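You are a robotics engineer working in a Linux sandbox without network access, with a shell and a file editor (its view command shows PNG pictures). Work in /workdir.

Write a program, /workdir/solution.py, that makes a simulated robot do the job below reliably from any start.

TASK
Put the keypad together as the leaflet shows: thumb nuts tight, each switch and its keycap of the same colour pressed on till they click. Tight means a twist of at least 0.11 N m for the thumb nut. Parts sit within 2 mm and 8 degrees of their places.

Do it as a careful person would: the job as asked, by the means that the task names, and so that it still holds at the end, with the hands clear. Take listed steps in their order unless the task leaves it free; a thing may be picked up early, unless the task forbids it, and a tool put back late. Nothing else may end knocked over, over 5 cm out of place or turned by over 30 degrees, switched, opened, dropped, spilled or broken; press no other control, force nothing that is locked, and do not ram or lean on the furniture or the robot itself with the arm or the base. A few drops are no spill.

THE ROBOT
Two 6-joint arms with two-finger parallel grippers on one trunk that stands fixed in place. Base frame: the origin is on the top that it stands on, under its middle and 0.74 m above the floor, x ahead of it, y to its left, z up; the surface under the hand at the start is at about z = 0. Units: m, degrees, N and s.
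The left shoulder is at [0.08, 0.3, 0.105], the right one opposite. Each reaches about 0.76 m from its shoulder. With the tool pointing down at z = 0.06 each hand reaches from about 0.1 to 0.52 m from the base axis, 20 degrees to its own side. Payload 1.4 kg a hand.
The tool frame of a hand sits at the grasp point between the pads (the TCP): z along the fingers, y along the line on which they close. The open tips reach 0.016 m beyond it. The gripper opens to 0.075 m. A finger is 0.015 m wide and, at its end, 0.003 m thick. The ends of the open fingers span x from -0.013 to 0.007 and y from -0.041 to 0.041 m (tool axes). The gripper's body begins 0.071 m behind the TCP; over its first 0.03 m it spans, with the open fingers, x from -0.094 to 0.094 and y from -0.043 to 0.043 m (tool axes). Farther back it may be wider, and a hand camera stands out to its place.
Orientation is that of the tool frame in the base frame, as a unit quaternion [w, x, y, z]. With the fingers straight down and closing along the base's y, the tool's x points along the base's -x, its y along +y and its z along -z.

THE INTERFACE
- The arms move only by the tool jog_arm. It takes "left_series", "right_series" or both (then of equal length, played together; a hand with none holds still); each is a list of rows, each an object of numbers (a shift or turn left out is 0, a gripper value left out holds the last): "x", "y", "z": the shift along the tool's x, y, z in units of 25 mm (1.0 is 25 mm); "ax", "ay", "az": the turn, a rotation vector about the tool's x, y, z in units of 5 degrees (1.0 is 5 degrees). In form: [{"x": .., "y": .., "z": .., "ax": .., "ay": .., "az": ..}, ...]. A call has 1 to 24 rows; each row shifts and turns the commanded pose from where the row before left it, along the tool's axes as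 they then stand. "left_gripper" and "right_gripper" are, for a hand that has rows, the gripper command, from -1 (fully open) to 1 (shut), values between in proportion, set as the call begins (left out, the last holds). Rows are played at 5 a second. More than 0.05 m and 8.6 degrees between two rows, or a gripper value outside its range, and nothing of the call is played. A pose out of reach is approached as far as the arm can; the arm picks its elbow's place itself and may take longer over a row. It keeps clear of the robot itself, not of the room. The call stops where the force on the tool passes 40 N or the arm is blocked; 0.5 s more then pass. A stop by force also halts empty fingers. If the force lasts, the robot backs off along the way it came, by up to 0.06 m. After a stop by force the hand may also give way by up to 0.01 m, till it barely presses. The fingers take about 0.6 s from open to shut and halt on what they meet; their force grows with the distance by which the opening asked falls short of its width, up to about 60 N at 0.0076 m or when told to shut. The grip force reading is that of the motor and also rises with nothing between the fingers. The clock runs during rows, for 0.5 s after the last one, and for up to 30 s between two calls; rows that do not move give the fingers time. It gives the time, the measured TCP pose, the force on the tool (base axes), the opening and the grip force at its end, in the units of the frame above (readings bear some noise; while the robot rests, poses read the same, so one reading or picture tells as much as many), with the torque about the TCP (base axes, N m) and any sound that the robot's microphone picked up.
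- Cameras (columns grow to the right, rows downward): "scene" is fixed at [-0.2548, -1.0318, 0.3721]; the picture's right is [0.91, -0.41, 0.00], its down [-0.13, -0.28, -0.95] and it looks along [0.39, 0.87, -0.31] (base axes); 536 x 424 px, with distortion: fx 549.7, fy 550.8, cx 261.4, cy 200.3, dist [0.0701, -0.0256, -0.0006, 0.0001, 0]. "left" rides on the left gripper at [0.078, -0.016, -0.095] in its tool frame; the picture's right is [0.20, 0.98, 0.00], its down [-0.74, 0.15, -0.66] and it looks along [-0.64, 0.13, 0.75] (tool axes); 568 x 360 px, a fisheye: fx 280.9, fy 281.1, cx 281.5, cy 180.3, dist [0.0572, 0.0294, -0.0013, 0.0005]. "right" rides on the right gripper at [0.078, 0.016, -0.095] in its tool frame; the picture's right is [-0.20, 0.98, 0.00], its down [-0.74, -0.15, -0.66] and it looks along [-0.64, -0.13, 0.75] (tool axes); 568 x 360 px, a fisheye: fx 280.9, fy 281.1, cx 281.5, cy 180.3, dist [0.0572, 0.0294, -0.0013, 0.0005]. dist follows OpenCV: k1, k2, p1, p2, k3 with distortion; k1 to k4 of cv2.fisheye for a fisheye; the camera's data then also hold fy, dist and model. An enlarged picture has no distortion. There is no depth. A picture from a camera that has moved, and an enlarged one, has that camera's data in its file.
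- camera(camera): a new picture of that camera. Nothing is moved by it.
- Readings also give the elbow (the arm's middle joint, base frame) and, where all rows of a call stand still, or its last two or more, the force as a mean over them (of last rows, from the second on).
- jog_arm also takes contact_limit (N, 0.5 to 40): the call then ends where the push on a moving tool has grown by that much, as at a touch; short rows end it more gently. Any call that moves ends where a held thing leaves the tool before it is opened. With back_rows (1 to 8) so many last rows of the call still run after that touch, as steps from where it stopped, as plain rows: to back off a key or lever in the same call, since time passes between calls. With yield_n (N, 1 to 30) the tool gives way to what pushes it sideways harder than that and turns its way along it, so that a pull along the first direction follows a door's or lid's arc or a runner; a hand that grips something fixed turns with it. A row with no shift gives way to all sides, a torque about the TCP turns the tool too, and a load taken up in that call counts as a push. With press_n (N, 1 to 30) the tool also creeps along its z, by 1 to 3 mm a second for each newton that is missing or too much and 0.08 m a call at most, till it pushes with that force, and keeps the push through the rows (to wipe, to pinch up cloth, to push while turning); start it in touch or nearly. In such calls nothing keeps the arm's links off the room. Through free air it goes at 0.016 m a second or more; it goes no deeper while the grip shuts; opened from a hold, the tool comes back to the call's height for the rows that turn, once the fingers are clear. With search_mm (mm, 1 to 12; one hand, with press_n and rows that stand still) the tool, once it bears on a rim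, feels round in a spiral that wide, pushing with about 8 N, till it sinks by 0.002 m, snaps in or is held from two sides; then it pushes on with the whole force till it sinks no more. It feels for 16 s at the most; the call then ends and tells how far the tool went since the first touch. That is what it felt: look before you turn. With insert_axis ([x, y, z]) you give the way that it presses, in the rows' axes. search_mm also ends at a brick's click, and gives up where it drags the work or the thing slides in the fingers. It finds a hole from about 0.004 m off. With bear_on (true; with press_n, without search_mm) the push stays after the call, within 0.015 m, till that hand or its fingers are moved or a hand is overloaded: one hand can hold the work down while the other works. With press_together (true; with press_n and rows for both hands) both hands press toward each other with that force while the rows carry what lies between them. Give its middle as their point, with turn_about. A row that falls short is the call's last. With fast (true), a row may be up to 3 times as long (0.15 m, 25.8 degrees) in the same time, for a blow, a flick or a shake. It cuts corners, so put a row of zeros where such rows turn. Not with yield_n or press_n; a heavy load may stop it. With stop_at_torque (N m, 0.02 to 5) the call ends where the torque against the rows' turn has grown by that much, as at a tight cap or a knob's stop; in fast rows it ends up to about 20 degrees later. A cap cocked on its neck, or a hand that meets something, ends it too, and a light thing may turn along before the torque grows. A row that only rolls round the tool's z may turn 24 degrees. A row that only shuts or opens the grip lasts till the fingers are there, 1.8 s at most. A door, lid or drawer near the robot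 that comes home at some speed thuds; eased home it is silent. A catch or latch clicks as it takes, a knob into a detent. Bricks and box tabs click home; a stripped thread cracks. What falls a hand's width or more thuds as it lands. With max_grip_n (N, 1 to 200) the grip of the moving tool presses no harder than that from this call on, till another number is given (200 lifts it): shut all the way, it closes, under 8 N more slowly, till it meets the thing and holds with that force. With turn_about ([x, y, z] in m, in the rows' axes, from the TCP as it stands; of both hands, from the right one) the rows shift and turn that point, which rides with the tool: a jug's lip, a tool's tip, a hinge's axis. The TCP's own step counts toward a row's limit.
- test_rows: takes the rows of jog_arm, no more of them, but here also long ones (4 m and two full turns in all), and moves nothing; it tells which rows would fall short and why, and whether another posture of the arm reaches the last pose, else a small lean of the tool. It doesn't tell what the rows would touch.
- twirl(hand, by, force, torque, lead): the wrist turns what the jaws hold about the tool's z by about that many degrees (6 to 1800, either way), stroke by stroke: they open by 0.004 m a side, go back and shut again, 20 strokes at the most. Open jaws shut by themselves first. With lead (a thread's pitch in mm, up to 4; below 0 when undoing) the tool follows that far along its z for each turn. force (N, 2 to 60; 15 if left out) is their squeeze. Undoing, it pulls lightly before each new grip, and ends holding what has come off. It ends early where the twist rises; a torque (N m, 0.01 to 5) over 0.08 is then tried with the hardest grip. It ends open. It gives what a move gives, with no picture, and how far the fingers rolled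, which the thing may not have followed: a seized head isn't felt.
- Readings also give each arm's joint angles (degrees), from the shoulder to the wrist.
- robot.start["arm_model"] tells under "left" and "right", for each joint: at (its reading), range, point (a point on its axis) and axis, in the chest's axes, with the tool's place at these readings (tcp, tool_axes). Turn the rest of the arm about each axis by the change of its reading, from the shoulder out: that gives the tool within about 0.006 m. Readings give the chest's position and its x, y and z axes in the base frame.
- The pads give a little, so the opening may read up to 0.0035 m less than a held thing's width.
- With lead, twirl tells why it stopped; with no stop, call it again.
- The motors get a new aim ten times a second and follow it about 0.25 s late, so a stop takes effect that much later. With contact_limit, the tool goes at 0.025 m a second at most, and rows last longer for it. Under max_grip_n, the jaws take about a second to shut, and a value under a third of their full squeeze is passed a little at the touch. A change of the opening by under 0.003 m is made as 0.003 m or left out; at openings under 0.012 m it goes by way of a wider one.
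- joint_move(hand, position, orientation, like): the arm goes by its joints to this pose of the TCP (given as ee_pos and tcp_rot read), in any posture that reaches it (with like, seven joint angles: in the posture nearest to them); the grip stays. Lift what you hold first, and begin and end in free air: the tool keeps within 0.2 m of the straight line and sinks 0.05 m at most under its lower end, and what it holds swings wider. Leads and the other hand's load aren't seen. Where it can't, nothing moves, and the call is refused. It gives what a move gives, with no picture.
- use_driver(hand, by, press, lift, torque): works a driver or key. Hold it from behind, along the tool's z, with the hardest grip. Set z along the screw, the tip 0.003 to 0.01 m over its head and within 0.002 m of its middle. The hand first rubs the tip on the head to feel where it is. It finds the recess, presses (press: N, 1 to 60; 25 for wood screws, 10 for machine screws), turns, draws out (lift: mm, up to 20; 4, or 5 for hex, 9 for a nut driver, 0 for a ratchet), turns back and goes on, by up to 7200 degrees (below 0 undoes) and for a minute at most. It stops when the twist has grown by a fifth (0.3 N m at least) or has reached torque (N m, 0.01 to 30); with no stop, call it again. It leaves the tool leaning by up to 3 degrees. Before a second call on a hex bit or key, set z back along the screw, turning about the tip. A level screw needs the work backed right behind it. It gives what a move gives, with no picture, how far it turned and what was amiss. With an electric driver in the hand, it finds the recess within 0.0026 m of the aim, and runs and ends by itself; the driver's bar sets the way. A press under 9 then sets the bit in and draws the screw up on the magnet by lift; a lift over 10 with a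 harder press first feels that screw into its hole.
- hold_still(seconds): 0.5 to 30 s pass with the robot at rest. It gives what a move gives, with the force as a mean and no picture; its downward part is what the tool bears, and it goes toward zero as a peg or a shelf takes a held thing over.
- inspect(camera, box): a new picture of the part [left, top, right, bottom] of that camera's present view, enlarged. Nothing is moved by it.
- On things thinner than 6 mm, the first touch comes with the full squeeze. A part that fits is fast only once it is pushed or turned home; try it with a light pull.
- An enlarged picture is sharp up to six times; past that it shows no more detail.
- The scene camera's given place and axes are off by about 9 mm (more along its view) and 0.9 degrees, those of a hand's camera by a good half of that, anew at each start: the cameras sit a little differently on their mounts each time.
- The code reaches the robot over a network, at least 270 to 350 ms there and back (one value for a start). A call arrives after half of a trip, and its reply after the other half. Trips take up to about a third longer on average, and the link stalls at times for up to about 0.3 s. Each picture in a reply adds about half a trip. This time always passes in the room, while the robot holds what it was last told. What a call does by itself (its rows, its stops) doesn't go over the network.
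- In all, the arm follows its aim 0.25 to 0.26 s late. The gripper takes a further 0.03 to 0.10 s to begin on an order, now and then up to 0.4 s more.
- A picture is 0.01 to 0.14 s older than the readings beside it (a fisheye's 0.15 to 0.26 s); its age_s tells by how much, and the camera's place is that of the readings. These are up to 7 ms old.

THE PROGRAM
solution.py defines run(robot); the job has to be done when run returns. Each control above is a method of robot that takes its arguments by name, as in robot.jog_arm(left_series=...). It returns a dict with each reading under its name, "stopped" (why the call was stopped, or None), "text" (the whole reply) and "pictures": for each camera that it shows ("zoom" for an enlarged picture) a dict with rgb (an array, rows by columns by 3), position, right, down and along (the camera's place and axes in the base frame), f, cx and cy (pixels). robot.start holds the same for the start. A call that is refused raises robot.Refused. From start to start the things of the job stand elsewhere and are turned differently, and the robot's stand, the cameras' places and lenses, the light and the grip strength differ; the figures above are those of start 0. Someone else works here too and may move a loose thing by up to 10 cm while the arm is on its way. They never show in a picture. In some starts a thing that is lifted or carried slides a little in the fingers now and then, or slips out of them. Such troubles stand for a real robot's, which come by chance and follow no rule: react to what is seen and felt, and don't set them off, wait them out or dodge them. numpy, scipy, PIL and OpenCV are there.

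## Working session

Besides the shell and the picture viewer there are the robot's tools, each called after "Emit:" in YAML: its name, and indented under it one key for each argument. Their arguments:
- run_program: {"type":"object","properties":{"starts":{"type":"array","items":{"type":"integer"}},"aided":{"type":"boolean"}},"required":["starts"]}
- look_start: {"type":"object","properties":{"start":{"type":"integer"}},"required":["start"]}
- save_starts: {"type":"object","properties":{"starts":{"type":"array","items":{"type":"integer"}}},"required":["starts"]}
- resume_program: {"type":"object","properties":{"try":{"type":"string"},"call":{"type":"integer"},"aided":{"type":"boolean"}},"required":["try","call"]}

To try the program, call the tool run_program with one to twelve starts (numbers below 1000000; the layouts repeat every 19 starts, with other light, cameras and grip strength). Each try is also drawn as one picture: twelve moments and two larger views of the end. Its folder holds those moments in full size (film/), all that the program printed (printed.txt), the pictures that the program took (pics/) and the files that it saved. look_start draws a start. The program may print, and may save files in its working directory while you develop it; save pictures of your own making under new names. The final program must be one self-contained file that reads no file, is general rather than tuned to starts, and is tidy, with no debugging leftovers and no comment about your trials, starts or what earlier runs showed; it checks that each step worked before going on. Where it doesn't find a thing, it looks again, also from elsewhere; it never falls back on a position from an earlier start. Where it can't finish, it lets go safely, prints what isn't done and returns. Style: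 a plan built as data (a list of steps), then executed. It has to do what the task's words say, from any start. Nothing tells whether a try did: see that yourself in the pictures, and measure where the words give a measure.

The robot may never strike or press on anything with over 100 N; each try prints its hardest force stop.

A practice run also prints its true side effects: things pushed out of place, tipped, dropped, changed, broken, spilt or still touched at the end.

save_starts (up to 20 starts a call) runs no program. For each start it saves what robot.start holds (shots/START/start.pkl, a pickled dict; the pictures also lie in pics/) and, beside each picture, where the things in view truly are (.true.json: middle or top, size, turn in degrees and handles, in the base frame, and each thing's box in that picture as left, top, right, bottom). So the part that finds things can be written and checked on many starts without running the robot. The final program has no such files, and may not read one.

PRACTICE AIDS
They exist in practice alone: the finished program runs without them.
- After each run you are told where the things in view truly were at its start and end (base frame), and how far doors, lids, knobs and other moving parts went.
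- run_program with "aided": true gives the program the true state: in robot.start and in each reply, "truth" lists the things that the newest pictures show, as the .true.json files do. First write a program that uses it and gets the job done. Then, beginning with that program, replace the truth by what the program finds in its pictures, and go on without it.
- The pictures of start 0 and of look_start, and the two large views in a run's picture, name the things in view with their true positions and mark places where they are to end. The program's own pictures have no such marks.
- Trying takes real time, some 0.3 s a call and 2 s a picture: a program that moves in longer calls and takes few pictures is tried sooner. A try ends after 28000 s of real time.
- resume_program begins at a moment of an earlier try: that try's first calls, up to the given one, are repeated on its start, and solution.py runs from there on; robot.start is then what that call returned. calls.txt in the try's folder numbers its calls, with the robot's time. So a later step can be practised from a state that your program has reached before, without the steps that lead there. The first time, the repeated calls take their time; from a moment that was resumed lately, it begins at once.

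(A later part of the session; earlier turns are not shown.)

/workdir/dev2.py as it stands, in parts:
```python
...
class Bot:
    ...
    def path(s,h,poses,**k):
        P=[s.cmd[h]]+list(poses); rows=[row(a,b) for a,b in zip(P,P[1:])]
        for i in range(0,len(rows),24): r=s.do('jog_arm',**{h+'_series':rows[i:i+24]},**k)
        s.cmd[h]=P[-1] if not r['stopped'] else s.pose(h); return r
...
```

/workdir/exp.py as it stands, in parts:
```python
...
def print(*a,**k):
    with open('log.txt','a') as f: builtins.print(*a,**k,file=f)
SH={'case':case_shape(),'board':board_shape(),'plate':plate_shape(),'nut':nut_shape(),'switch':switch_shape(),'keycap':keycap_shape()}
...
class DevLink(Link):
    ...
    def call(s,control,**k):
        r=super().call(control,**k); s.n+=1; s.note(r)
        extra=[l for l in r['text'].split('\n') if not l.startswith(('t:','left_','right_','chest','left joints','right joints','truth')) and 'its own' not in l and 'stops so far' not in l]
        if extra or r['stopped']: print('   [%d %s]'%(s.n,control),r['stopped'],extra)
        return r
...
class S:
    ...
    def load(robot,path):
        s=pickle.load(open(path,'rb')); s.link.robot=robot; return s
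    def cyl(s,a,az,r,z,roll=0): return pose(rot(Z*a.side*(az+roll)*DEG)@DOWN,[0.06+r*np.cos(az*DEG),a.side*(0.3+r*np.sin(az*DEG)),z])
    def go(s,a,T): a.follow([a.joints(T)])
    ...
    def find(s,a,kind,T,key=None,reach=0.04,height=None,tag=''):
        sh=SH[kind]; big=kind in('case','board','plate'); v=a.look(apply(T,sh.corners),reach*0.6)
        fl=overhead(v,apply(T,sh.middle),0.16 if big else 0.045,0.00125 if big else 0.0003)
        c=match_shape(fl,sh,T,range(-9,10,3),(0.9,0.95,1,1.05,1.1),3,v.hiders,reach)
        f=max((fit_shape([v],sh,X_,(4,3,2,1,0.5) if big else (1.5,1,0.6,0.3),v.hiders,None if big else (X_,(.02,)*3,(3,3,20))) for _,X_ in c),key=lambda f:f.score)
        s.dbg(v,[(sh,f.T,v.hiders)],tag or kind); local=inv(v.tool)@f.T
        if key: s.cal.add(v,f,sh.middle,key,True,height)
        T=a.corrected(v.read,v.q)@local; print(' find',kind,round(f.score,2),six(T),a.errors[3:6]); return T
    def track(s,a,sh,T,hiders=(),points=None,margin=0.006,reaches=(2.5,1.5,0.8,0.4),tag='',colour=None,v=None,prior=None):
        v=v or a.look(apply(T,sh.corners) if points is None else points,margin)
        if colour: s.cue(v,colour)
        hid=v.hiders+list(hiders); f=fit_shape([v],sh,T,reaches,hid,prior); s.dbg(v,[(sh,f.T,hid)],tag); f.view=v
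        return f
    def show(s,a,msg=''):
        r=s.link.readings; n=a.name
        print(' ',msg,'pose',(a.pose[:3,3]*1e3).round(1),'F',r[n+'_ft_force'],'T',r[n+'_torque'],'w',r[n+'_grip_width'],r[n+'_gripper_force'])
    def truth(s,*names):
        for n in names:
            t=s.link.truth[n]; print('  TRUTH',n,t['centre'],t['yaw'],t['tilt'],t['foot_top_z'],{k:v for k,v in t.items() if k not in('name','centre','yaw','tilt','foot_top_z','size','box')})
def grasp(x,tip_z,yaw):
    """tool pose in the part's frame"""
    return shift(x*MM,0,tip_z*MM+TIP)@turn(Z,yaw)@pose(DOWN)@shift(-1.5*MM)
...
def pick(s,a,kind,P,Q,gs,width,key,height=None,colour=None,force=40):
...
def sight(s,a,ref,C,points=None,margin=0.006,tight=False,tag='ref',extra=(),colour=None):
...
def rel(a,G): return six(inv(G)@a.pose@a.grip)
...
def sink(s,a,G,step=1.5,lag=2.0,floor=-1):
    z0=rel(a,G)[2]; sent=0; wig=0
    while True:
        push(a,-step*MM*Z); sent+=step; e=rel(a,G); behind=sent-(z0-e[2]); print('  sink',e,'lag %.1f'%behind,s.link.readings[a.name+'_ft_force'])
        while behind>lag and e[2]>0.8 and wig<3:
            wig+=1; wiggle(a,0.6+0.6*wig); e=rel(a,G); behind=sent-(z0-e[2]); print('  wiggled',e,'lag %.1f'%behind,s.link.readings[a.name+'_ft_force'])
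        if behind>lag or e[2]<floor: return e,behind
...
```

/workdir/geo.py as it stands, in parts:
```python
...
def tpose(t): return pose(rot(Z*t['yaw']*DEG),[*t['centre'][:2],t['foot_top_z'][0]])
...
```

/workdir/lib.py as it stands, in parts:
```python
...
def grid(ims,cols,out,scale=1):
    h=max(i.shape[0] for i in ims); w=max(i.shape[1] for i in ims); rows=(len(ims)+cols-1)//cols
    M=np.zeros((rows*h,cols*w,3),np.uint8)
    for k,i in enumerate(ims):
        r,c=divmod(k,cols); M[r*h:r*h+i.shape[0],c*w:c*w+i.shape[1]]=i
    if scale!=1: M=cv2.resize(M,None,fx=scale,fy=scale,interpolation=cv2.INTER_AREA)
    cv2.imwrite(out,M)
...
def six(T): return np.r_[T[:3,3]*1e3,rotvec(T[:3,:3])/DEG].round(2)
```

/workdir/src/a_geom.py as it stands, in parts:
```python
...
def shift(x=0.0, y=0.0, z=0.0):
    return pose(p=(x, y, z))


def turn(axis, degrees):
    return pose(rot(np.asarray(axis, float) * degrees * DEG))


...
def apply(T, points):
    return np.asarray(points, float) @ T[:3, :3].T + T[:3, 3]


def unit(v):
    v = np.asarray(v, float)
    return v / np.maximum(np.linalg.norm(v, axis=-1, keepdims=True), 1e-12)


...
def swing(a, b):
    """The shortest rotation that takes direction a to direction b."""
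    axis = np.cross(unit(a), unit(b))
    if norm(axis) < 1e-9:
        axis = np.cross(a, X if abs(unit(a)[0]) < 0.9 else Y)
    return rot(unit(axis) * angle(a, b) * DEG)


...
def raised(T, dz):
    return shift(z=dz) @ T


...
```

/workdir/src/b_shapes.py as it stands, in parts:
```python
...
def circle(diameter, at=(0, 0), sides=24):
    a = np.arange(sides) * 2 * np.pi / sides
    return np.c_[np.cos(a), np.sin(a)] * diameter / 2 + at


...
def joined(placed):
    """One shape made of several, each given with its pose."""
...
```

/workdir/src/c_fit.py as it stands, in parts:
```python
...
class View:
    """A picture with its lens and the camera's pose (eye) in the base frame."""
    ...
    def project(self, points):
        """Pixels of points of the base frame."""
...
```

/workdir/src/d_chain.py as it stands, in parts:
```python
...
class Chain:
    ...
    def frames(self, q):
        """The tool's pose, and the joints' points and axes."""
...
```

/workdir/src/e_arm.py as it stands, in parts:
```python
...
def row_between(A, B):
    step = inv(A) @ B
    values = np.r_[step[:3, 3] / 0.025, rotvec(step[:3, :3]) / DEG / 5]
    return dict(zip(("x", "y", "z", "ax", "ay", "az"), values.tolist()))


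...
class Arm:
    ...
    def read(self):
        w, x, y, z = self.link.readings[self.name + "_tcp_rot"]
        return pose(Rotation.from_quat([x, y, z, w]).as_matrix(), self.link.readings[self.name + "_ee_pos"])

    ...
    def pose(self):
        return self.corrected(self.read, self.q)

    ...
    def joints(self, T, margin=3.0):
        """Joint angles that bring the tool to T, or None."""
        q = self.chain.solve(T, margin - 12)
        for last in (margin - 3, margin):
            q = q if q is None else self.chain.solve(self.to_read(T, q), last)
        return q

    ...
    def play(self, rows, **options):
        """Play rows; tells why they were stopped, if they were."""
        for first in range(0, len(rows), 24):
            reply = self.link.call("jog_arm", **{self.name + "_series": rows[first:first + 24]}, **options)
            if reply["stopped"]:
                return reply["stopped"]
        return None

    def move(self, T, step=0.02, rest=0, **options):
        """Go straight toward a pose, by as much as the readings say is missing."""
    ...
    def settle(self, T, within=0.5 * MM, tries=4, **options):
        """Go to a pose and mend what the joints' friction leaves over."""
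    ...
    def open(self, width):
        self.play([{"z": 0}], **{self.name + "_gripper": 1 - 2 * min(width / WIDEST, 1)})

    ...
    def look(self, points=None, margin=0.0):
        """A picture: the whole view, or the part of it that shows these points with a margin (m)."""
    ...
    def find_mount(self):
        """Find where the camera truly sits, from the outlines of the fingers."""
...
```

View /workdir/runs/022_start2/film.png

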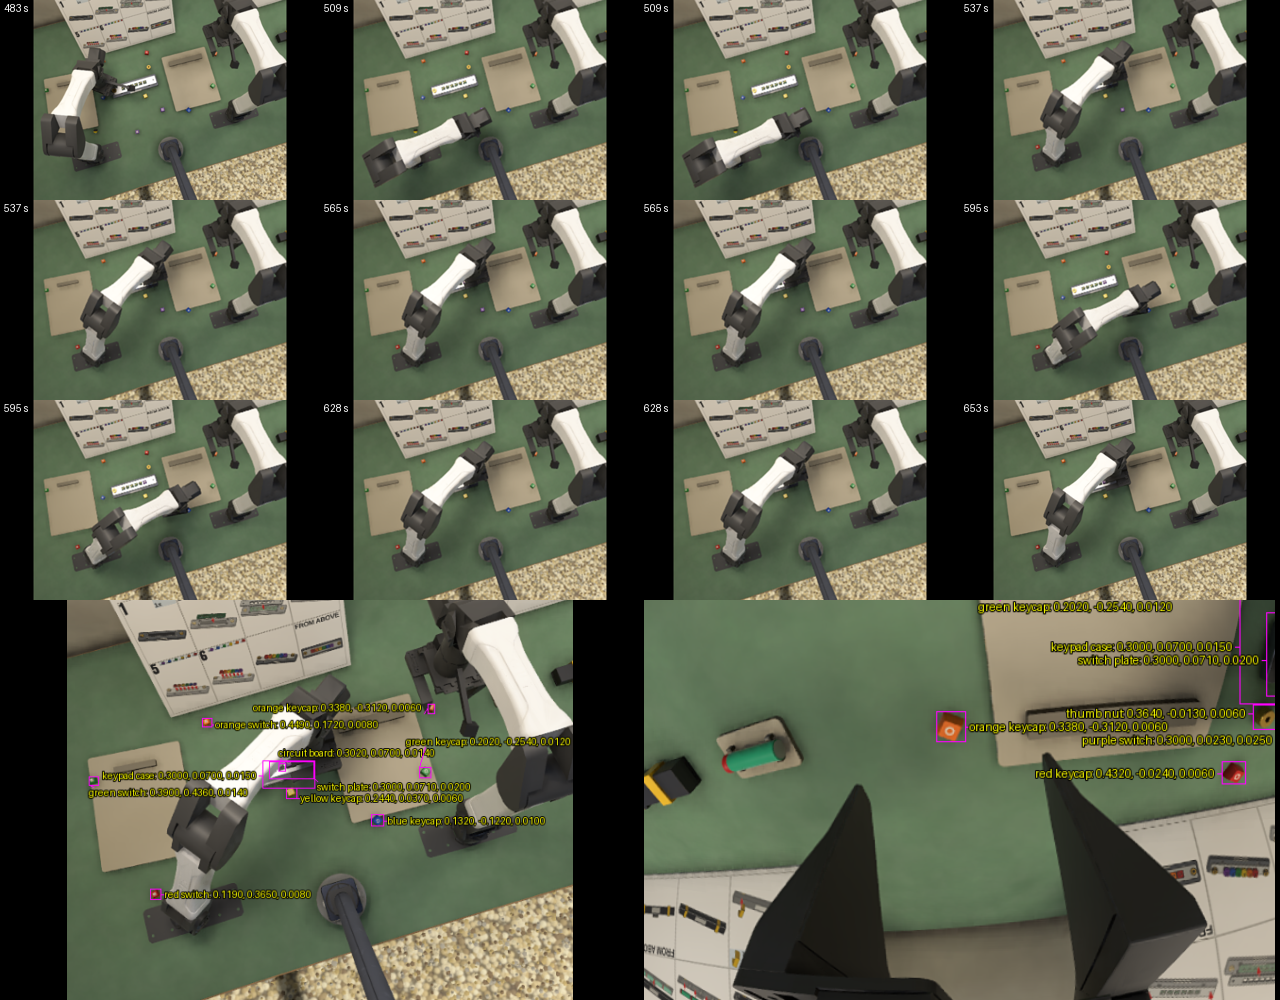

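```bash
cd /workdir && cat > solution.py <<'E'
import sys; sys.path.insert(0,'/workdir')
from exp import *
from exp import print
def run(robot):
    s=S.load(robot,'/workdir/runs/022_start2/c_keycap.pkl'); a=s.L; C=s.C; case=SH['case']
    sw=shift(HOLES[5]*MM,0,17.3*MM); site=shift(HOLES[5]*MM,0,28.5*MM)
    ref=joined([(case,np.eye(4)),(SH['board'],shift(z=15.25*MM)),(SH['plate'],shift(z=18*MM)),(SH['nut'],shift(-86*MM,0,22*MM)),(SH['switch'],sw)])
    print('start',rel(a,C@site))
    e,lag=sink(s,a,C@site,floor=-4); C=sight(s,a,ref,C,colour='purple').T; print('sunk',rel(a,C@site))
    axis=(a.read[:3,:3].T@-Z).tolist()
    for f in (10,18,28):
        a.play([{'z':0}]*10,press_n=f,insert_axis=axis); print(f,'pressed',rel(a,C@site),s.link.readings['left_ft_force'])
        C=sight(s,a,ref,C,colour='purple').T; print('   seen',rel(a,C@site))
    a.play([{'z':0}]*2)
    a.open(0.03); a.part=None; a.move(raised(a.pose,0.03)); a.open(0.06)
    f=sight(s,a,ref,C,extra=[(SH['keycap'],C@site)]); g=s.track(a,SH['keycap'],f.T@site,tag='after',v=f.view,colour='purple'); print('CAP in case',six(inv(f.T@site)@g.T),g.score)
E
```

```text
(no output)
```

Emit:
resume_program:
  try: "runs/022_start2"
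  call: 326
  aided: true

```text
start 2: the program ran to its end; ended at 654 s after 22 calls; force stops 1, the hardest at 65 N; side effects: none; picture: runs/025_start2/film.png
truly, at the start (base frame, m): keypad case middle [0.3, 0.07, 0.015], turned -90.0 degrees; circuit board middle [0.397, 0.344, 0.013], turned -95.0 degrees; switch plate middle [0.347, -0.177, 0.016], turned -92.0 degrees; thumb nut middle [0.249, 0.201, 0.006], turned -30.0 degrees; thumb nut middle [0.364, -0.013, 0.006], turned -152.0 degrees; orange switch middle [0.449, 0.172, 0.008], turned -173.0 degrees; yellow switch middle [0.159, 0.279, 0.006], turned -13.0 degrees; green switch middle [0.39, 0.436, 0.014], turned -4.0 degrees; blue switch middle [0.29, 0.214, 0.008], turned -134.0 degrees; purple switch middle [0.107, 0.112, 0.008], turned -5.0 degrees; red keycap middle [0.432, -0.024, 0.006], turned 157.0 degrees; orange keycap middle [0.338, -0.312, 0.006], turned 57.0 degrees; yellow keycap middle [0.244, 0.037, 0.006], turned -173.0 degrees; green keycap middle [0.202, -0.254, 0.012], turned -58.0 degrees; blue keycap middle [0.132, -0.122, 0.01], turned 120.0 degrees; purple keycap middle [0.166, -0.017, 0.006], turned 84.0 degrees
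truly, at the end (base frame, m): keypad case middle [0.3, 0.07, 0.015], turned -90.0 degrees; circuit board middle [0.302, 0.07, 0.014], turned -90.0 degrees; switch plate middle [0.3, 0.07, 0.02], turned -90.0 degrees; thumb nut middle [0.3, 0.156, 0.028], turned -35.0 degrees; thumb nut middle [0.364, -0.013, 0.006], turned -152.0 degrees; red switch middle [0.119, 0.365, 0.008], turned -171.0 degrees; orange switch middle [0.449, 0.172, 0.008], turned -173.0 degrees; green switch middle [0.39, 0.436, 0.014], turned -4.0 degrees; purple switch middle [0.3, 0.023, 0.025], turned 1.0 degrees; red keycap middle [0.432, -0.024, 0.006], turned 157.0 degrees; orange keycap middle [0.338, -0.312, 0.006], turned 57.0 degrees; yellow keycap middle [0.244, 0.037, 0.006], turned -173.0 degrees; green keycap middle [0.202, -0.254, 0.012], turned -58.0 degrees; blue keycap middle [0.132, -0.122, 0.01], turned 120.0 degrees; purple keycap middle [0.3, 0.023, 0.035], turned 90.0 degrees; keycap board middle [0.262, -0.174, 0.007], turned -92.0 degrees
```

```bash
cd /workdir && cat runs/025_start2/log.txt
```

```text
start [ 0.14 -0.28  8.01 -0.12 -0.1  -0.21]
  sink [-0.07 -0.48  7.41 -0.12 -0.1  -0.21] lag 0.9 [-0.4, -0.4, 0.0]
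  sink [ 0.01 -0.57  6.21 -0.12 -0.1  -0.21] lag 1.2 [-0.1, -0.1, 0.2]
  sink [-0.61 -0.77  5.02 -0.12 -0.1  -0.21] lag 1.5 [-0.7, 0.3, 1.3]
  sink [ 0.82 -0.09  2.5   0.04 -0.1  -0.21] lag 0.5 [-0.8, -0.2, -0.6]
  sink [ 0.4  -0.03  1.1  -0.12 -0.1  -0.21] lag 0.6 [0.5, -0.7, 1.7]
  sink [ 0.49  0.02  1.    0.04 -0.1  -0.21] lag 2.0 [1.0, -1.4, 2.1]
  sink [ 0.49  0.02  0.9   0.04 -0.1  -0.21] lag 3.4 [0.3, -1.4, 3.1]
  wiggled [ 0.51 -0.    0.9  -0.04 -0.18 -0.21] lag 3.4 [0.9, 0.1, 1.7]
  wiggled [ 0.27  0.15  0.92  0.21 -0.41 -0.22] lag 3.4 [-0.9, 1.1, 1.8]
  wiggled [ 0.63 -0.35  1.01  0.21 -0.25 -0.22] lag 3.5 [-1.4, 2.8, 0.4]
    [0.75, 0.58, 0.6, 0.55, 0.54, 0.26, 0.74]
 sight 0.75 n753 dC [-0.13 -0.69 -0.27 -0.22  0.23 -0.11] held 0.86 [-0.02 -0.02  0.05 -0.01  0.02 -0.  ] creep 0.0
sunk [ 0.62  0.3   1.53  0.42 -0.46 -0.11]
10 pressed [ 0.45  0.9   0.57  0.82 -0.69 -0.11] [1.1, -1.6, 10.9]
    [0.75, 0.57, 0.63, 0.55, 0.55, 0.75, 0.25]
 sight 0.75 n748 dC [-0.1   0.46 -0.8  -0.08 -0.03  0.05] held 0.86 [-0.04 -0.01  0.03 -0.    0.02 -0.02] creep 0.0
   seen [ 0.53  0.35  1.37  0.9  -0.64 -0.18]
18 pressed [ 0.73  0.34  0.42  1.62 -1.18 -0.34] [-0.8, -0.6, 16.0]
    [0.75, 0.57, 0.58, 0.55, 0.54, 0.26, 0.44]
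 sight 0.75 n747 dC [ 0.07 -0.17 -0.6  -0.13  0.06 -0.03] held 0.86 [-0.01  0.    0.03 -0.01  0.01 -0.01] creep 0.0
   seen [ 0.62  0.46  1.1   1.75 -1.23 -0.33]
   [342 jog_arm] None ['heard: snap']
28 pressed [ 0.41 -0.33 -1.47  2.4  -1.7  -0.33] [-2.4, -0.4, 26.6]
    [0.75, 0.57, 0.73, 0.53, 0.57, 0.27, 0.72]
 sight 0.75 n742 dC [-0.49 -0.53 -1.41 -0.07  0.08  0.08] held 0.84 [ 0.01  0.02  0.07 -0.01  0.02  0.02] creep 0.0
   seen [ 0.85  0.11  0.08  2.46 -1.76 -0.39]
   [345 jog_arm] stopped in row 1 (left hand): the force on the tool passed its limit at 65 N (the readings are from after the stop); the commanded pose is now the measured one ['stopped in row 1 (left hand): the force on the tool passed its limit at 65 N (the readings are from after the stop); the commanded pose is now the measured one']
    [0.76, 0.76, 0.58, 0.58, 0.52, 0.76, 0.29]
 sight 0.76 n708 dC [ 0.17  0.75  3.02 -0.08 -0.15 -0.06]  creep 0.0
CAP in case [ 0.65  0.05  0.5   0.77  0.33 -0.14] 0.886020954278798
```

```bash
cd /workdir && cp solution.py x_cap.py && cat > solution.py <<'E'
import sys; sys.path.insert(0,'/workdir')
from exp import *
from exp import print
def run(robot):
    s=S(robot); L,R=s.arms; tr=s.link.truth; case=SH['case']; a=L
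    s.go(a,s.cyl(a,0,0.24,0.14)); print(a.find_mount()); a.open(0.075)
    C=tpose(tr['keypad case'])
    s.go(a,s.cyl(a,-25,0.27,0.14,-90)); C=s.find(a,'case',C,'case',height=0)
    Q=shift(-0.06,0.0)@C@turn(Z,40)
    g=pick(s,a,'case',C,Q,[grasp(0,3,0),grasp(0,3,180)],0.058,'case',height=0)
    s.link.call('hold_still',seconds=1); s.show(a,'holding')
    a.move(raised(Q,0.025)@inv(a.grip)); a.settle(raised(Q,0.002)@inv(a.grip)); s.show(a,'set')
    a.open(0.075); a.part=None; a.move(raised(a.pose,0.06))
    s.go(a,s.cyl(a,0,0.24,0.14)); s.truth('keypad case')
E
python3 - <<'E'
import json,glob,numpy as np
for s in range(19):
    T={}
    for f in glob.glob(f'shots/{s}/pics/*.true.json'):
        for t in json.load(open(f))['things']: T[t['name']+(str(t['centre']) if 'nut' in t['name'] else '')]=t
    print(s,{k:(t['centre'][:2],t['yaw']) for k,t in T.items() if not any(w in k for w in('nut','red','orange','yellow','green','blue','purple'))})
E
```

```text
0 {'keypad case': ([0.333, -0.187], -72.0), 'circuit board': ([0.352, 0.06], -90.0), 'switch plate': ([0.334, -0.424], -90.0)}
1 {'keypad case': ([0.253, -0.077], 178.0), 'circuit board': ([0.477, 0.181], -89.0), 'switch plate': ([0.462, -0.333], -92.0)}
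2 {'keypad case': ([0.3, 0.07], -90.0), 'circuit board': ([0.397, 0.344], -95.0), 'switch plate': ([0.347, -0.177], -92.0)}
3 {'keypad case': ([0.224, 0.152], 2.0), 'circuit board': ([0.452, 0.31], -90.0), 'switch plate': ([0.368, -0.113], -87.0)}
4 {'keypad case': ([0.426, 0.211], 78.0), 'circuit board': ([0.472, 0.452], -87.0), 'switch plate': ([0.443, -0.019], -92.0), 'cell': ([0.37, -0.34], -90.0)}
5 {'keypad case': ([0.356, 0.216], -95.0), 'circuit board': ([0.452, 0.46], -90.0), 'switch plate': ([0.45, -0.02], -90.0)}
6 {'keypad case': ([0.356, 0.242], -92.0), 'circuit board': ([0.461, 0.477], -87.0), 'switch plate': ([0.453, -0.06], -97.0)}
7 {'keypad case': ([0.36, -0.175], -85.0), 'circuit board': ([0.43, 0.06], -86.0), 'switch plate': ([0.444, -0.431], -91.0)}
8 {'keypad case': ([0.395, -0.024], -17.0), 'circuit board': ([0.462, 0.166], -85.0), 'switch plate': ([0.45, -0.32], -90.0)}
9 {'keypad case': ([0.372, -0.084], -10.0), 'circuit board': ([0.447, 0.159], -84.0), 'switch plate': ([0.45, -0.32], -90.0)}
10 {'keypad case': ([0.308, 0.071], -87.0), 'circuit board': ([0.407, 0.321], -94.0), 'switch plate': ([0.413, -0.165], -94.0)}
11 {'keypad case': ([0.384, 0.19], -179.0), 'circuit board': ([0.431, 0.368], -88.0), 'switch plate': ([0.452, -0.144], -86.0)}
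12 {'keypad case': ([0.322, 0.235], 178.0), 'circuit board': ([0.425, 0.607], -82.0), 'switch plate': ([0.45, 0.08], -90.0)}
13 {'keypad case': ([0.347, 0.037], -89.0), 'circuit board': ([0.444, 0.273], -95.0), 'switch plate': ([0.45, -0.22], -90.0)}
14 {'keypad case': ([0.232, -0.227], -10.0), 'circuit board': ([0.465, 0.052], -92.0), 'switch plate': ([0.459, -0.435], -93.0)}
15 {'keypad case': ([0.108, 0.077], 100.0), 'circuit board': ([0.402, 0.26], -90.0), 'switch plate': ([0.395, -0.203], -89.0)}
16 {'keypad case': ([0.289, 0.072], 117.0), 'circuit board': ([0.463, 0.312], -91.0), 'switch plate': ([0.463, -0.148], -88.0)}
17 {'keypad case': ([0.346, 0.214], -93.0), 'circuit board': ([0.393, 0.475], -80.0), 'switch plate': ([0.472, -0.037], -96.0)}
18 {'keypad case': ([0.34, -0.083], -90.0), 'circuit board': ([0.449, 0.186], -84.0), 'switch plate': ([0.448, -0.323], -88.0)}
```

Emit:
run_program:
  starts: [10]
  aided: true

```text
start 10: the program ran to its end; ended at 44 s after 33 calls; force stops 0; side effects: none; picture: runs/026_start10/film.png
truly, at the start (base frame, m): keypad case middle [0.308, 0.071, 0.015], turned -87.0 degrees; circuit board middle [0.407, 0.321, 0.013], turned -94.0 degrees; switch plate middle [0.413, -0.165, 0.016], turned -94.0 degrees; thumb nut middle [0.244, 0.368, 0.012], turned 132.0 degrees; thumb nut middle [0.318, -0.318, 0.006], turned -11.0 degrees; red switch middle [0.412, 0.199, 0.006], turned 167.0 degrees; orange switch middle [0.114, 0.178, 0.008], turned -1.0 degrees; yellow switch middle [0.211, 0.139, 0.008], turned 28.0 degrees; green switch middle [0.274, 0.288, 0.014], turned 34.0 degrees; blue switch middle [0.323, 0.211, 0.008], turned 111.0 degrees; purple switch middle [0.142, 0.365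, 0.008], turned -19.0 degrees; red keycap middle [0.039, -0.155, 0.006], turned -94.0 degrees; orange keycap middle [0.262, -0.111, 0.012], turned 152.0 degrees; yellow keycap middle [0.166, -0.132, 0.006], turned 154.0 degrees; green keycap middle [0.256, -0.299, 0.006], turned 79.0 degrees; blue keycap middle [0.22, 0.058, 0.006], turned 3.0 degrees
truly, at the end (base frame, m): keypad case middle [0.251, 0.071, 0.024], turned -46.0 degrees; circuit board middle [0.407, 0.321, 0.013], turned -94.0 degrees; switch plate middle [0.413, -0.165, 0.016], turned -94.0 degrees; thumb nut middle [0.244, 0.368, 0.012], turned 132.0 degrees; thumb nut middle [0.318, -0.318, 0.006], turned -11.0 degrees; red switch middle [0.412, 0.199, 0.006], turned 167.0 degrees; orange switch middle [0.114, 0.178, 0.008], turned -1.0 degrees; green switch middle [0.274, 0.288, 0.014], turned 34.0 degrees; blue switch middle [0.323, 0.211, 0.008], turned 111.0 degrees; purple switch middle [0.142, 0.365, 0.008], turned -19.0 degrees; red keycap middle [0.039, -0.155, 0.006], turned -94.0 degrees; orange keycap middle [0.262, -0.111, 0.012], turned 152.0 degrees; yellow keycap middle [0.166, -0.132, 0.006], turned 154.0 degrees; green keycap middle [0.256, -0.299, 0.006], turned 79.0 degrees; blue keycap middle [0.22, 0.058, 0.006], turned 3.0 degrees; purple keycap middle [0.137, -0.078, 0.006], turned -17.0 degrees
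```

```bash
cd /workdir && cat > solution.py <<'E'
import sys; sys.path.insert(0,'/workdir')
from exp import *
from exp import print
def run(robot):
    s=S(robot); L,R=s.arms; log=[]
    for a in s.arms: s.go(a,s.cyl(a,0,0.24,0.14)); a.find_mount(); a.open(0.075)
    def aim(a,P,d,dist):
        d=unit(d); c=[]
        for r in range(0,360,10):
            Rm=swing(Z,d)@rot(Z*r*DEG)@rot(Y*20*DEG); T=pose(Rm,P-dist*d-Rm@a.mount[:3,3]); q=a.joints(T)
            if q is not None: c.append((abs(q[5]),T))
        return min(c,key=lambda c:c[0])[1]
    s.go(R,aim(R,np.array([0.3,0.25,0.2]),[0,1,0],0.42))
    for roll,w in ((0,0.075),(0,0.01),(90,0.075),(90,0.01),(-90,0.075),(45,0.03)):
        L.open(w); s.go(L,s.cyl(L,0,0.25,0.09,roll)); L.move(L.pose,rest=1); v=R.look(); log.append((v.rgb,v.f,v.c,v.dist,v.eye,L.pose,L.q,L.opening))
    pickle.dump((log,L.chain),open('u.pkl','wb'))
    s.go(L,s.cyl(L,0,0.24,0.14)); s.go(R,s.cyl(R,0,0.24,0.14))
    for az,r,z,roll in ((45,0.088,0.02,0),(45,0.088,0.02,90),(45,0.12,0.02,0),(45,0.12,0.02,90),(45,0.15,0.02,0),(45,0.18,0.02,0),(-90,0.24,0.02,0),(-90,0.2,0.02,0),(-80,0.27,0.02,0),(0,0.6,0.02,0)):
        T=s.cyl(L,az,r,z,roll); q=L.joints(T)
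        rep=robot.test_rows(left_series=[row_between(L.read,T)]); print(az,r,z,roll,q,{k:v for k,v in rep.items() if k not in('truth',)})
    print(robot.start['arm_model']['left'])
E
```

```text
(no output)
```

Emit:
run_program:
  starts: [10]

```text
start 10: the program ran to its end; ended at 59 s after 47 calls; force stops 0; side effects: none; picture: runs/027_start10/film.png
truly, at the start (base frame, m): keypad case middle [0.308, 0.071, 0.015], turned -87.0 degrees; circuit board middle [0.407, 0.321, 0.013], turned -94.0 degrees; switch plate middle [0.413, -0.165, 0.016], turned -94.0 degrees; thumb nut middle [0.244, 0.368, 0.012], turned 132.0 degrees; thumb nut middle [0.318, -0.318, 0.006], turned -11.0 degrees; red switch middle [0.412, 0.199, 0.006], turned 167.0 degrees; orange switch middle [0.114, 0.178, 0.008], turned -1.0 degrees; yellow switch middle [0.211, 0.139, 0.008], turned 28.0 degrees; green switch middle [0.274, 0.288, 0.014], turned 34.0 degrees; blue switch middle [0.323, 0.211, 0.008], turned 111.0 degrees; purple switch middle [0.142, 0.365, 0.008], turned -19.0 degrees; red keycap middle [0.039, -0.155, 0.006], turned -94.0 degrees; orange keycap middle [0.262, -0.111, 0.012], turned 152.0 degrees; yellow keycap middle [0.166, -0.132, 0.006], turned 154.0 degrees; green keycap middle [0.256, -0.299, 0.006], turned 79.0 degrees; blue keycap middle [0.22, 0.058, 0.006], turned 3.0 degrees
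truly, at the end (base frame, m): keypad case middle [0.308, 0.071, 0.015], turned -87.0 degrees; circuit board middle [0.407, 0.321, 0.013], turned -94.0 degrees; switch plate middle [0.413, -0.165, 0.016], turned -94.0 degrees; thumb nut middle [0.244, 0.368, 0.012], turned 132.0 degrees; thumb nut middle [0.318, -0.318, 0.006], turned -11.0 degrees; red switch middle [0.412, 0.199, 0.006], turned 167.0 degrees; orange switch middle [0.114, 0.178, 0.008], turned -1.0 degrees; yellow switch middle [0.211, 0.139, 0.008], turned 28.0 degrees; green switch middle [0.274, 0.288, 0.014], turned 34.0 degrees; blue switch middle [0.323, 0.211, 0.008], turned 111.0 degrees; purple switch middle [0.142, 0.365, 0.008], turned -19.0 degrees; red keycap middle [0.039, -0.155, 0.006], turned -94.0 degrees; orange keycap middle [0.262, -0.111, 0.012], turned 152.0 degrees; yellow keycap middle [0.166, -0.132, 0.006], turned 154.0 degrees; green keycap middle [0.256, -0.299, 0.006], turned 79.0 degrees; blue keycap middle [0.22, 0.058, 0.006], turned 3.0 degrees
```

```bash
cd /workdir && cat runs/027_start10/log.txt | cut -c1-900
```

```text
   [15 camera] None ['taken']
   [19 camera] None ['taken']
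   [23 camera] None ['taken']
   [27 camera] None ['taken']
   [31 camera] None ['taken']
   [35 camera] None ['taken']
45 0.088 0.02 0 [-43.18 -27.86 149.22  60.37  91.     1.83] {'stopped': None, 'text': "left hand would fall short: row 1 (row 1: the arm would meet the robot's body; short by 0.071 m and 13.0 degrees; no clear posture reaches the last pose from here; it does with the tool turned by [0.0, 30.0, 0.0] degrees about the base axes)", 'left hand would fall short': "row 1 (row 1: the arm would meet the robot's body; short by 0.071 m and 13.0 degrees; no clear posture reaches the last pose from here; it does with the tool turned by [0.0, 30.0, 0.0] degrees about the base axes)", 'pictures': {}}
45 0.088 0.02 90 [-68.29 -39.41 153.58  67.01  91.26  66.72] {'stopped': None, 'text': "left hand would fall short: row 1 (row 1: the arm would meet the robot's body; short by 0.043 m and 26.0 degrees; no clear posture reaches the last pose from here)", 'left hand would fall short': "row 1 (row 1: the arm would meet the robot's body; short by 0.043 m and 26.0 degrees; no clear posture reaches the last pose from here)", 'pictures': {}}
45 0.12 0.02 0 [-43.53 -18.92 144.28  56.31  91.01   1.48] {'stopped': None, 'text': "left hand would fall short: row 1 (row 1: the arm would meet the robot's body; short by 0.056 m and 11.0 degrees; no clear posture reaches the last pose from here; it does with the tool turned by [-30.0, 0.0, 0.0] degrees about the base axes)", 'left hand would fall short': "row 1 (row 1: the arm would meet the robot's body; short by 0.056 m and 11.0 degrees; no clear posture reaches the last pose from here; it does with the tool turned by [-30.0, 0.0, 0.0] degrees about the base axes)", 'pictures': {}}
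45 0.12 0.02 90 [-62.73 -29.88 149.95  61.18  91.19  72.28] {'stopped': None, 'text': "left hand would fall short: row 1 (row 1: the arm would meet the robot's body; short by 0.003 m and 2.0 degrees; no clear posture reaches the last pose from here; it does with the tool turned by [-15.0, 0.0, 0.0] degrees about the base axes)", 'left hand would fall short': "row 1 (row 1: the arm would meet the robot's body; short by 0.003 m and 2.0 degrees; no clear posture reaches the last pose from here; it does with the tool turned by [-15.0, 0.0, 0.0] degrees about the base axes)", 'pictures': {}}
45 0.15 0.02 0 [-43.75 -11.32 138.97  53.96  91.02   1.26] {'stopped': None, 'text': "left hand would fall short: row 1 (row 1: the arm would meet the robot's body; short by 0.033 m and 7.0 degrees; no clear posture reaches the last pose from here; it does with the tool turned by [-15.0, 0.0, 0.0] degrees about the base axes)", 'left hand would fall short': "row 1 (row 1: the arm would meet the robot's body; short by 0.033 m and 7.0 degrees; no clear posture reaches the last pose from here; it does with the tool turned by [-15.0, 0.0, 0.0] degrees about the base axes)", 'pictures': {}}
45 0.18 0.02 0 [-43.92  -4.32 133.1   52.78  91.02   1.09] {'stopped': None, 'text': 'every row is in reach', 'every row is in reach': '', 'pictures': {}}
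-90 0.24 0.02 0 [ 88.75   6.86 120.43  53.15  88.54  -1.25] {'stopped': None, 'text': "left hand would fall short: row 1 (row 1: the arm would meet the robot's body; short by 0.017 m and 4.0 degrees; no clear posture reaches the last pose from here; it does with the tool turned by [-21.0, 21.0, 0.0] degrees about the base axes)", 'left hand would fall short': "row 1 (row 1: the arm would meet the robot's body; short by 0.017 m and 4.0 degrees; no clear posture reaches the last pose from here; it does with the tool turned by [-21.0, 21.0, 0.0] degrees about the base axes)", 'pictures': {}}
-90 0.2 0.02 0 [ 88.55  -1.56 129.46  52.61  88.54  -1.45] {'stopped': None, 'text': "left hand would fall short: row 1 (row 1: the arm would meet the robot's body; short by 0.012 m and 3.0 degrees; no clear posture reaches the last pose from here; it does with the tool turned by [0.0, 15.0, 0.0] degrees about the base axes)", 'left hand would fall short': "row 1 (row 1: the arm would meet the robot's body; short by 0.012 m and 3.0 degrees; no clear posture reaches the last pose from here; it does with the tool turned by [0.0, 15.0, 0.0] degrees about the base axes)", 'pictures': {}}
-80 0.27 0.02 0 [ 78.89  13.34 112.87  54.44  88.57  -1.11] {'stopped': None, 'text': 'every row is in reach', 'every row is in reach': '', 'pictures': {}}
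0 0.6 0.02 0 None {'stopped': None, 'text': 'left hand would fall short: row 1 (row 1: joint 4 at its end (1 is at the shoulder); short by 0.177 m and 1.0 degrees; no clear posture reaches the last pose from here)', 'left hand would fall short': 'row 1 (row 1: joint 4 at its end (1 is at the shoulder); short by 0.177 m and 1.0 degrees; no clear posture reaches the last pose from here)', 'pictures': {}}
{'at': [0.35, 25.78, 0.0, 74.75, 80.5, 89.84, 0.43], 'range': [[-148.0, 173.0], [-88.0, 118.0], [0.0, 0.0], [2.0, 175.0], [-88.0, 88.0], [2.0, 178.0], [-118.0, 118.0]], 'point': [[0.06, 0.3, -0.0409], [0.08, 0.2999, 0.0], [0.08, 0.2999, 0.0], [0.1948, 0.2991, 0.2378], [0.4466, 0.2976, 0.252], [0.4848, 0.2974, 0.1773], [0.4447, 0.2975, 0.1427]], 'axis': [[0.0, 0.0, -1.0], [0.0061, 1.0, 0.0], [0.0, 0.0, 0.0], [0.0061, 1.0, 0.0], [0.0061, 1.0, 0.0], [0.9998, -0.0061, -0.0179], [0.0179, 0.0028, 0.9998]], 'slides': [False, False, False, False, False, False, False], 'tcp': [0.3983, 0.2971, 0.0125], 'tool_axes': [[-0.9998, -0.0013, 0.0179], [-0.0014, 1.0, -0.0027], [-0.0179, -0.0028, -0.9998]]}
```

```bash
cd /workdir && cat > t13.py <<'E'
from lib import *
import __main__; __main__.Chain=Chain
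import lib; 
log,chain=pickle.load(open('runs/027_start10/u.pkl','rb')); ims=[]
for rgb,f,c,dist,eye,T,q,w in log:
    v=View(dict(rgb=rgb,f=f[0],fy=f[1],cx=c[0],cy=c[1],dist=dist,model='fisheye'),eye)
    # orthographic-like rectification on the plane y=T.y
    g=0.0008; xs=np.arange(-0.05,0.47,g); zs=np.arange(0.42,-0.01,-g)
    P=np.stack(np.broadcast_arrays(xs[None],np.array(0.3),zs[:,None]),-1)
    im=cv2.remap(rgb[:,:,::-1].copy(),np.float32(v.project(P)),None,cv2.INTER_CUBIC); im=np.uint8(255*(im/255.)**0.6)
    def px(p):
        d=p-eye[:3,3]; p=eye[:3,3]+d*(0.3-eye[1,3])/d[1]; return int((p[0]+0.05)/g),int((0.42-p[2])/g)
    _,pts,_=chain.frames(q)
    for p in pts: cv2.circle(im,px(p),3,(0,0,255),-1)
    for z in range(-200,21,20):
        for a in range(-100,101,20):
            ax=0 if abs(T[0,0])>0.6 else 1
            p=np.zeros(3); p[ax]=a; p[2]=z; cv2.circle(im,px(apply(T,p*MM)),2 if a==0 or z==0 else 1,(0,255,255),-1)
    ims.append(im)
grid(ims,3,'v/a.png',0.95)
E
python3 t13.py
```

```text
(no output)
```

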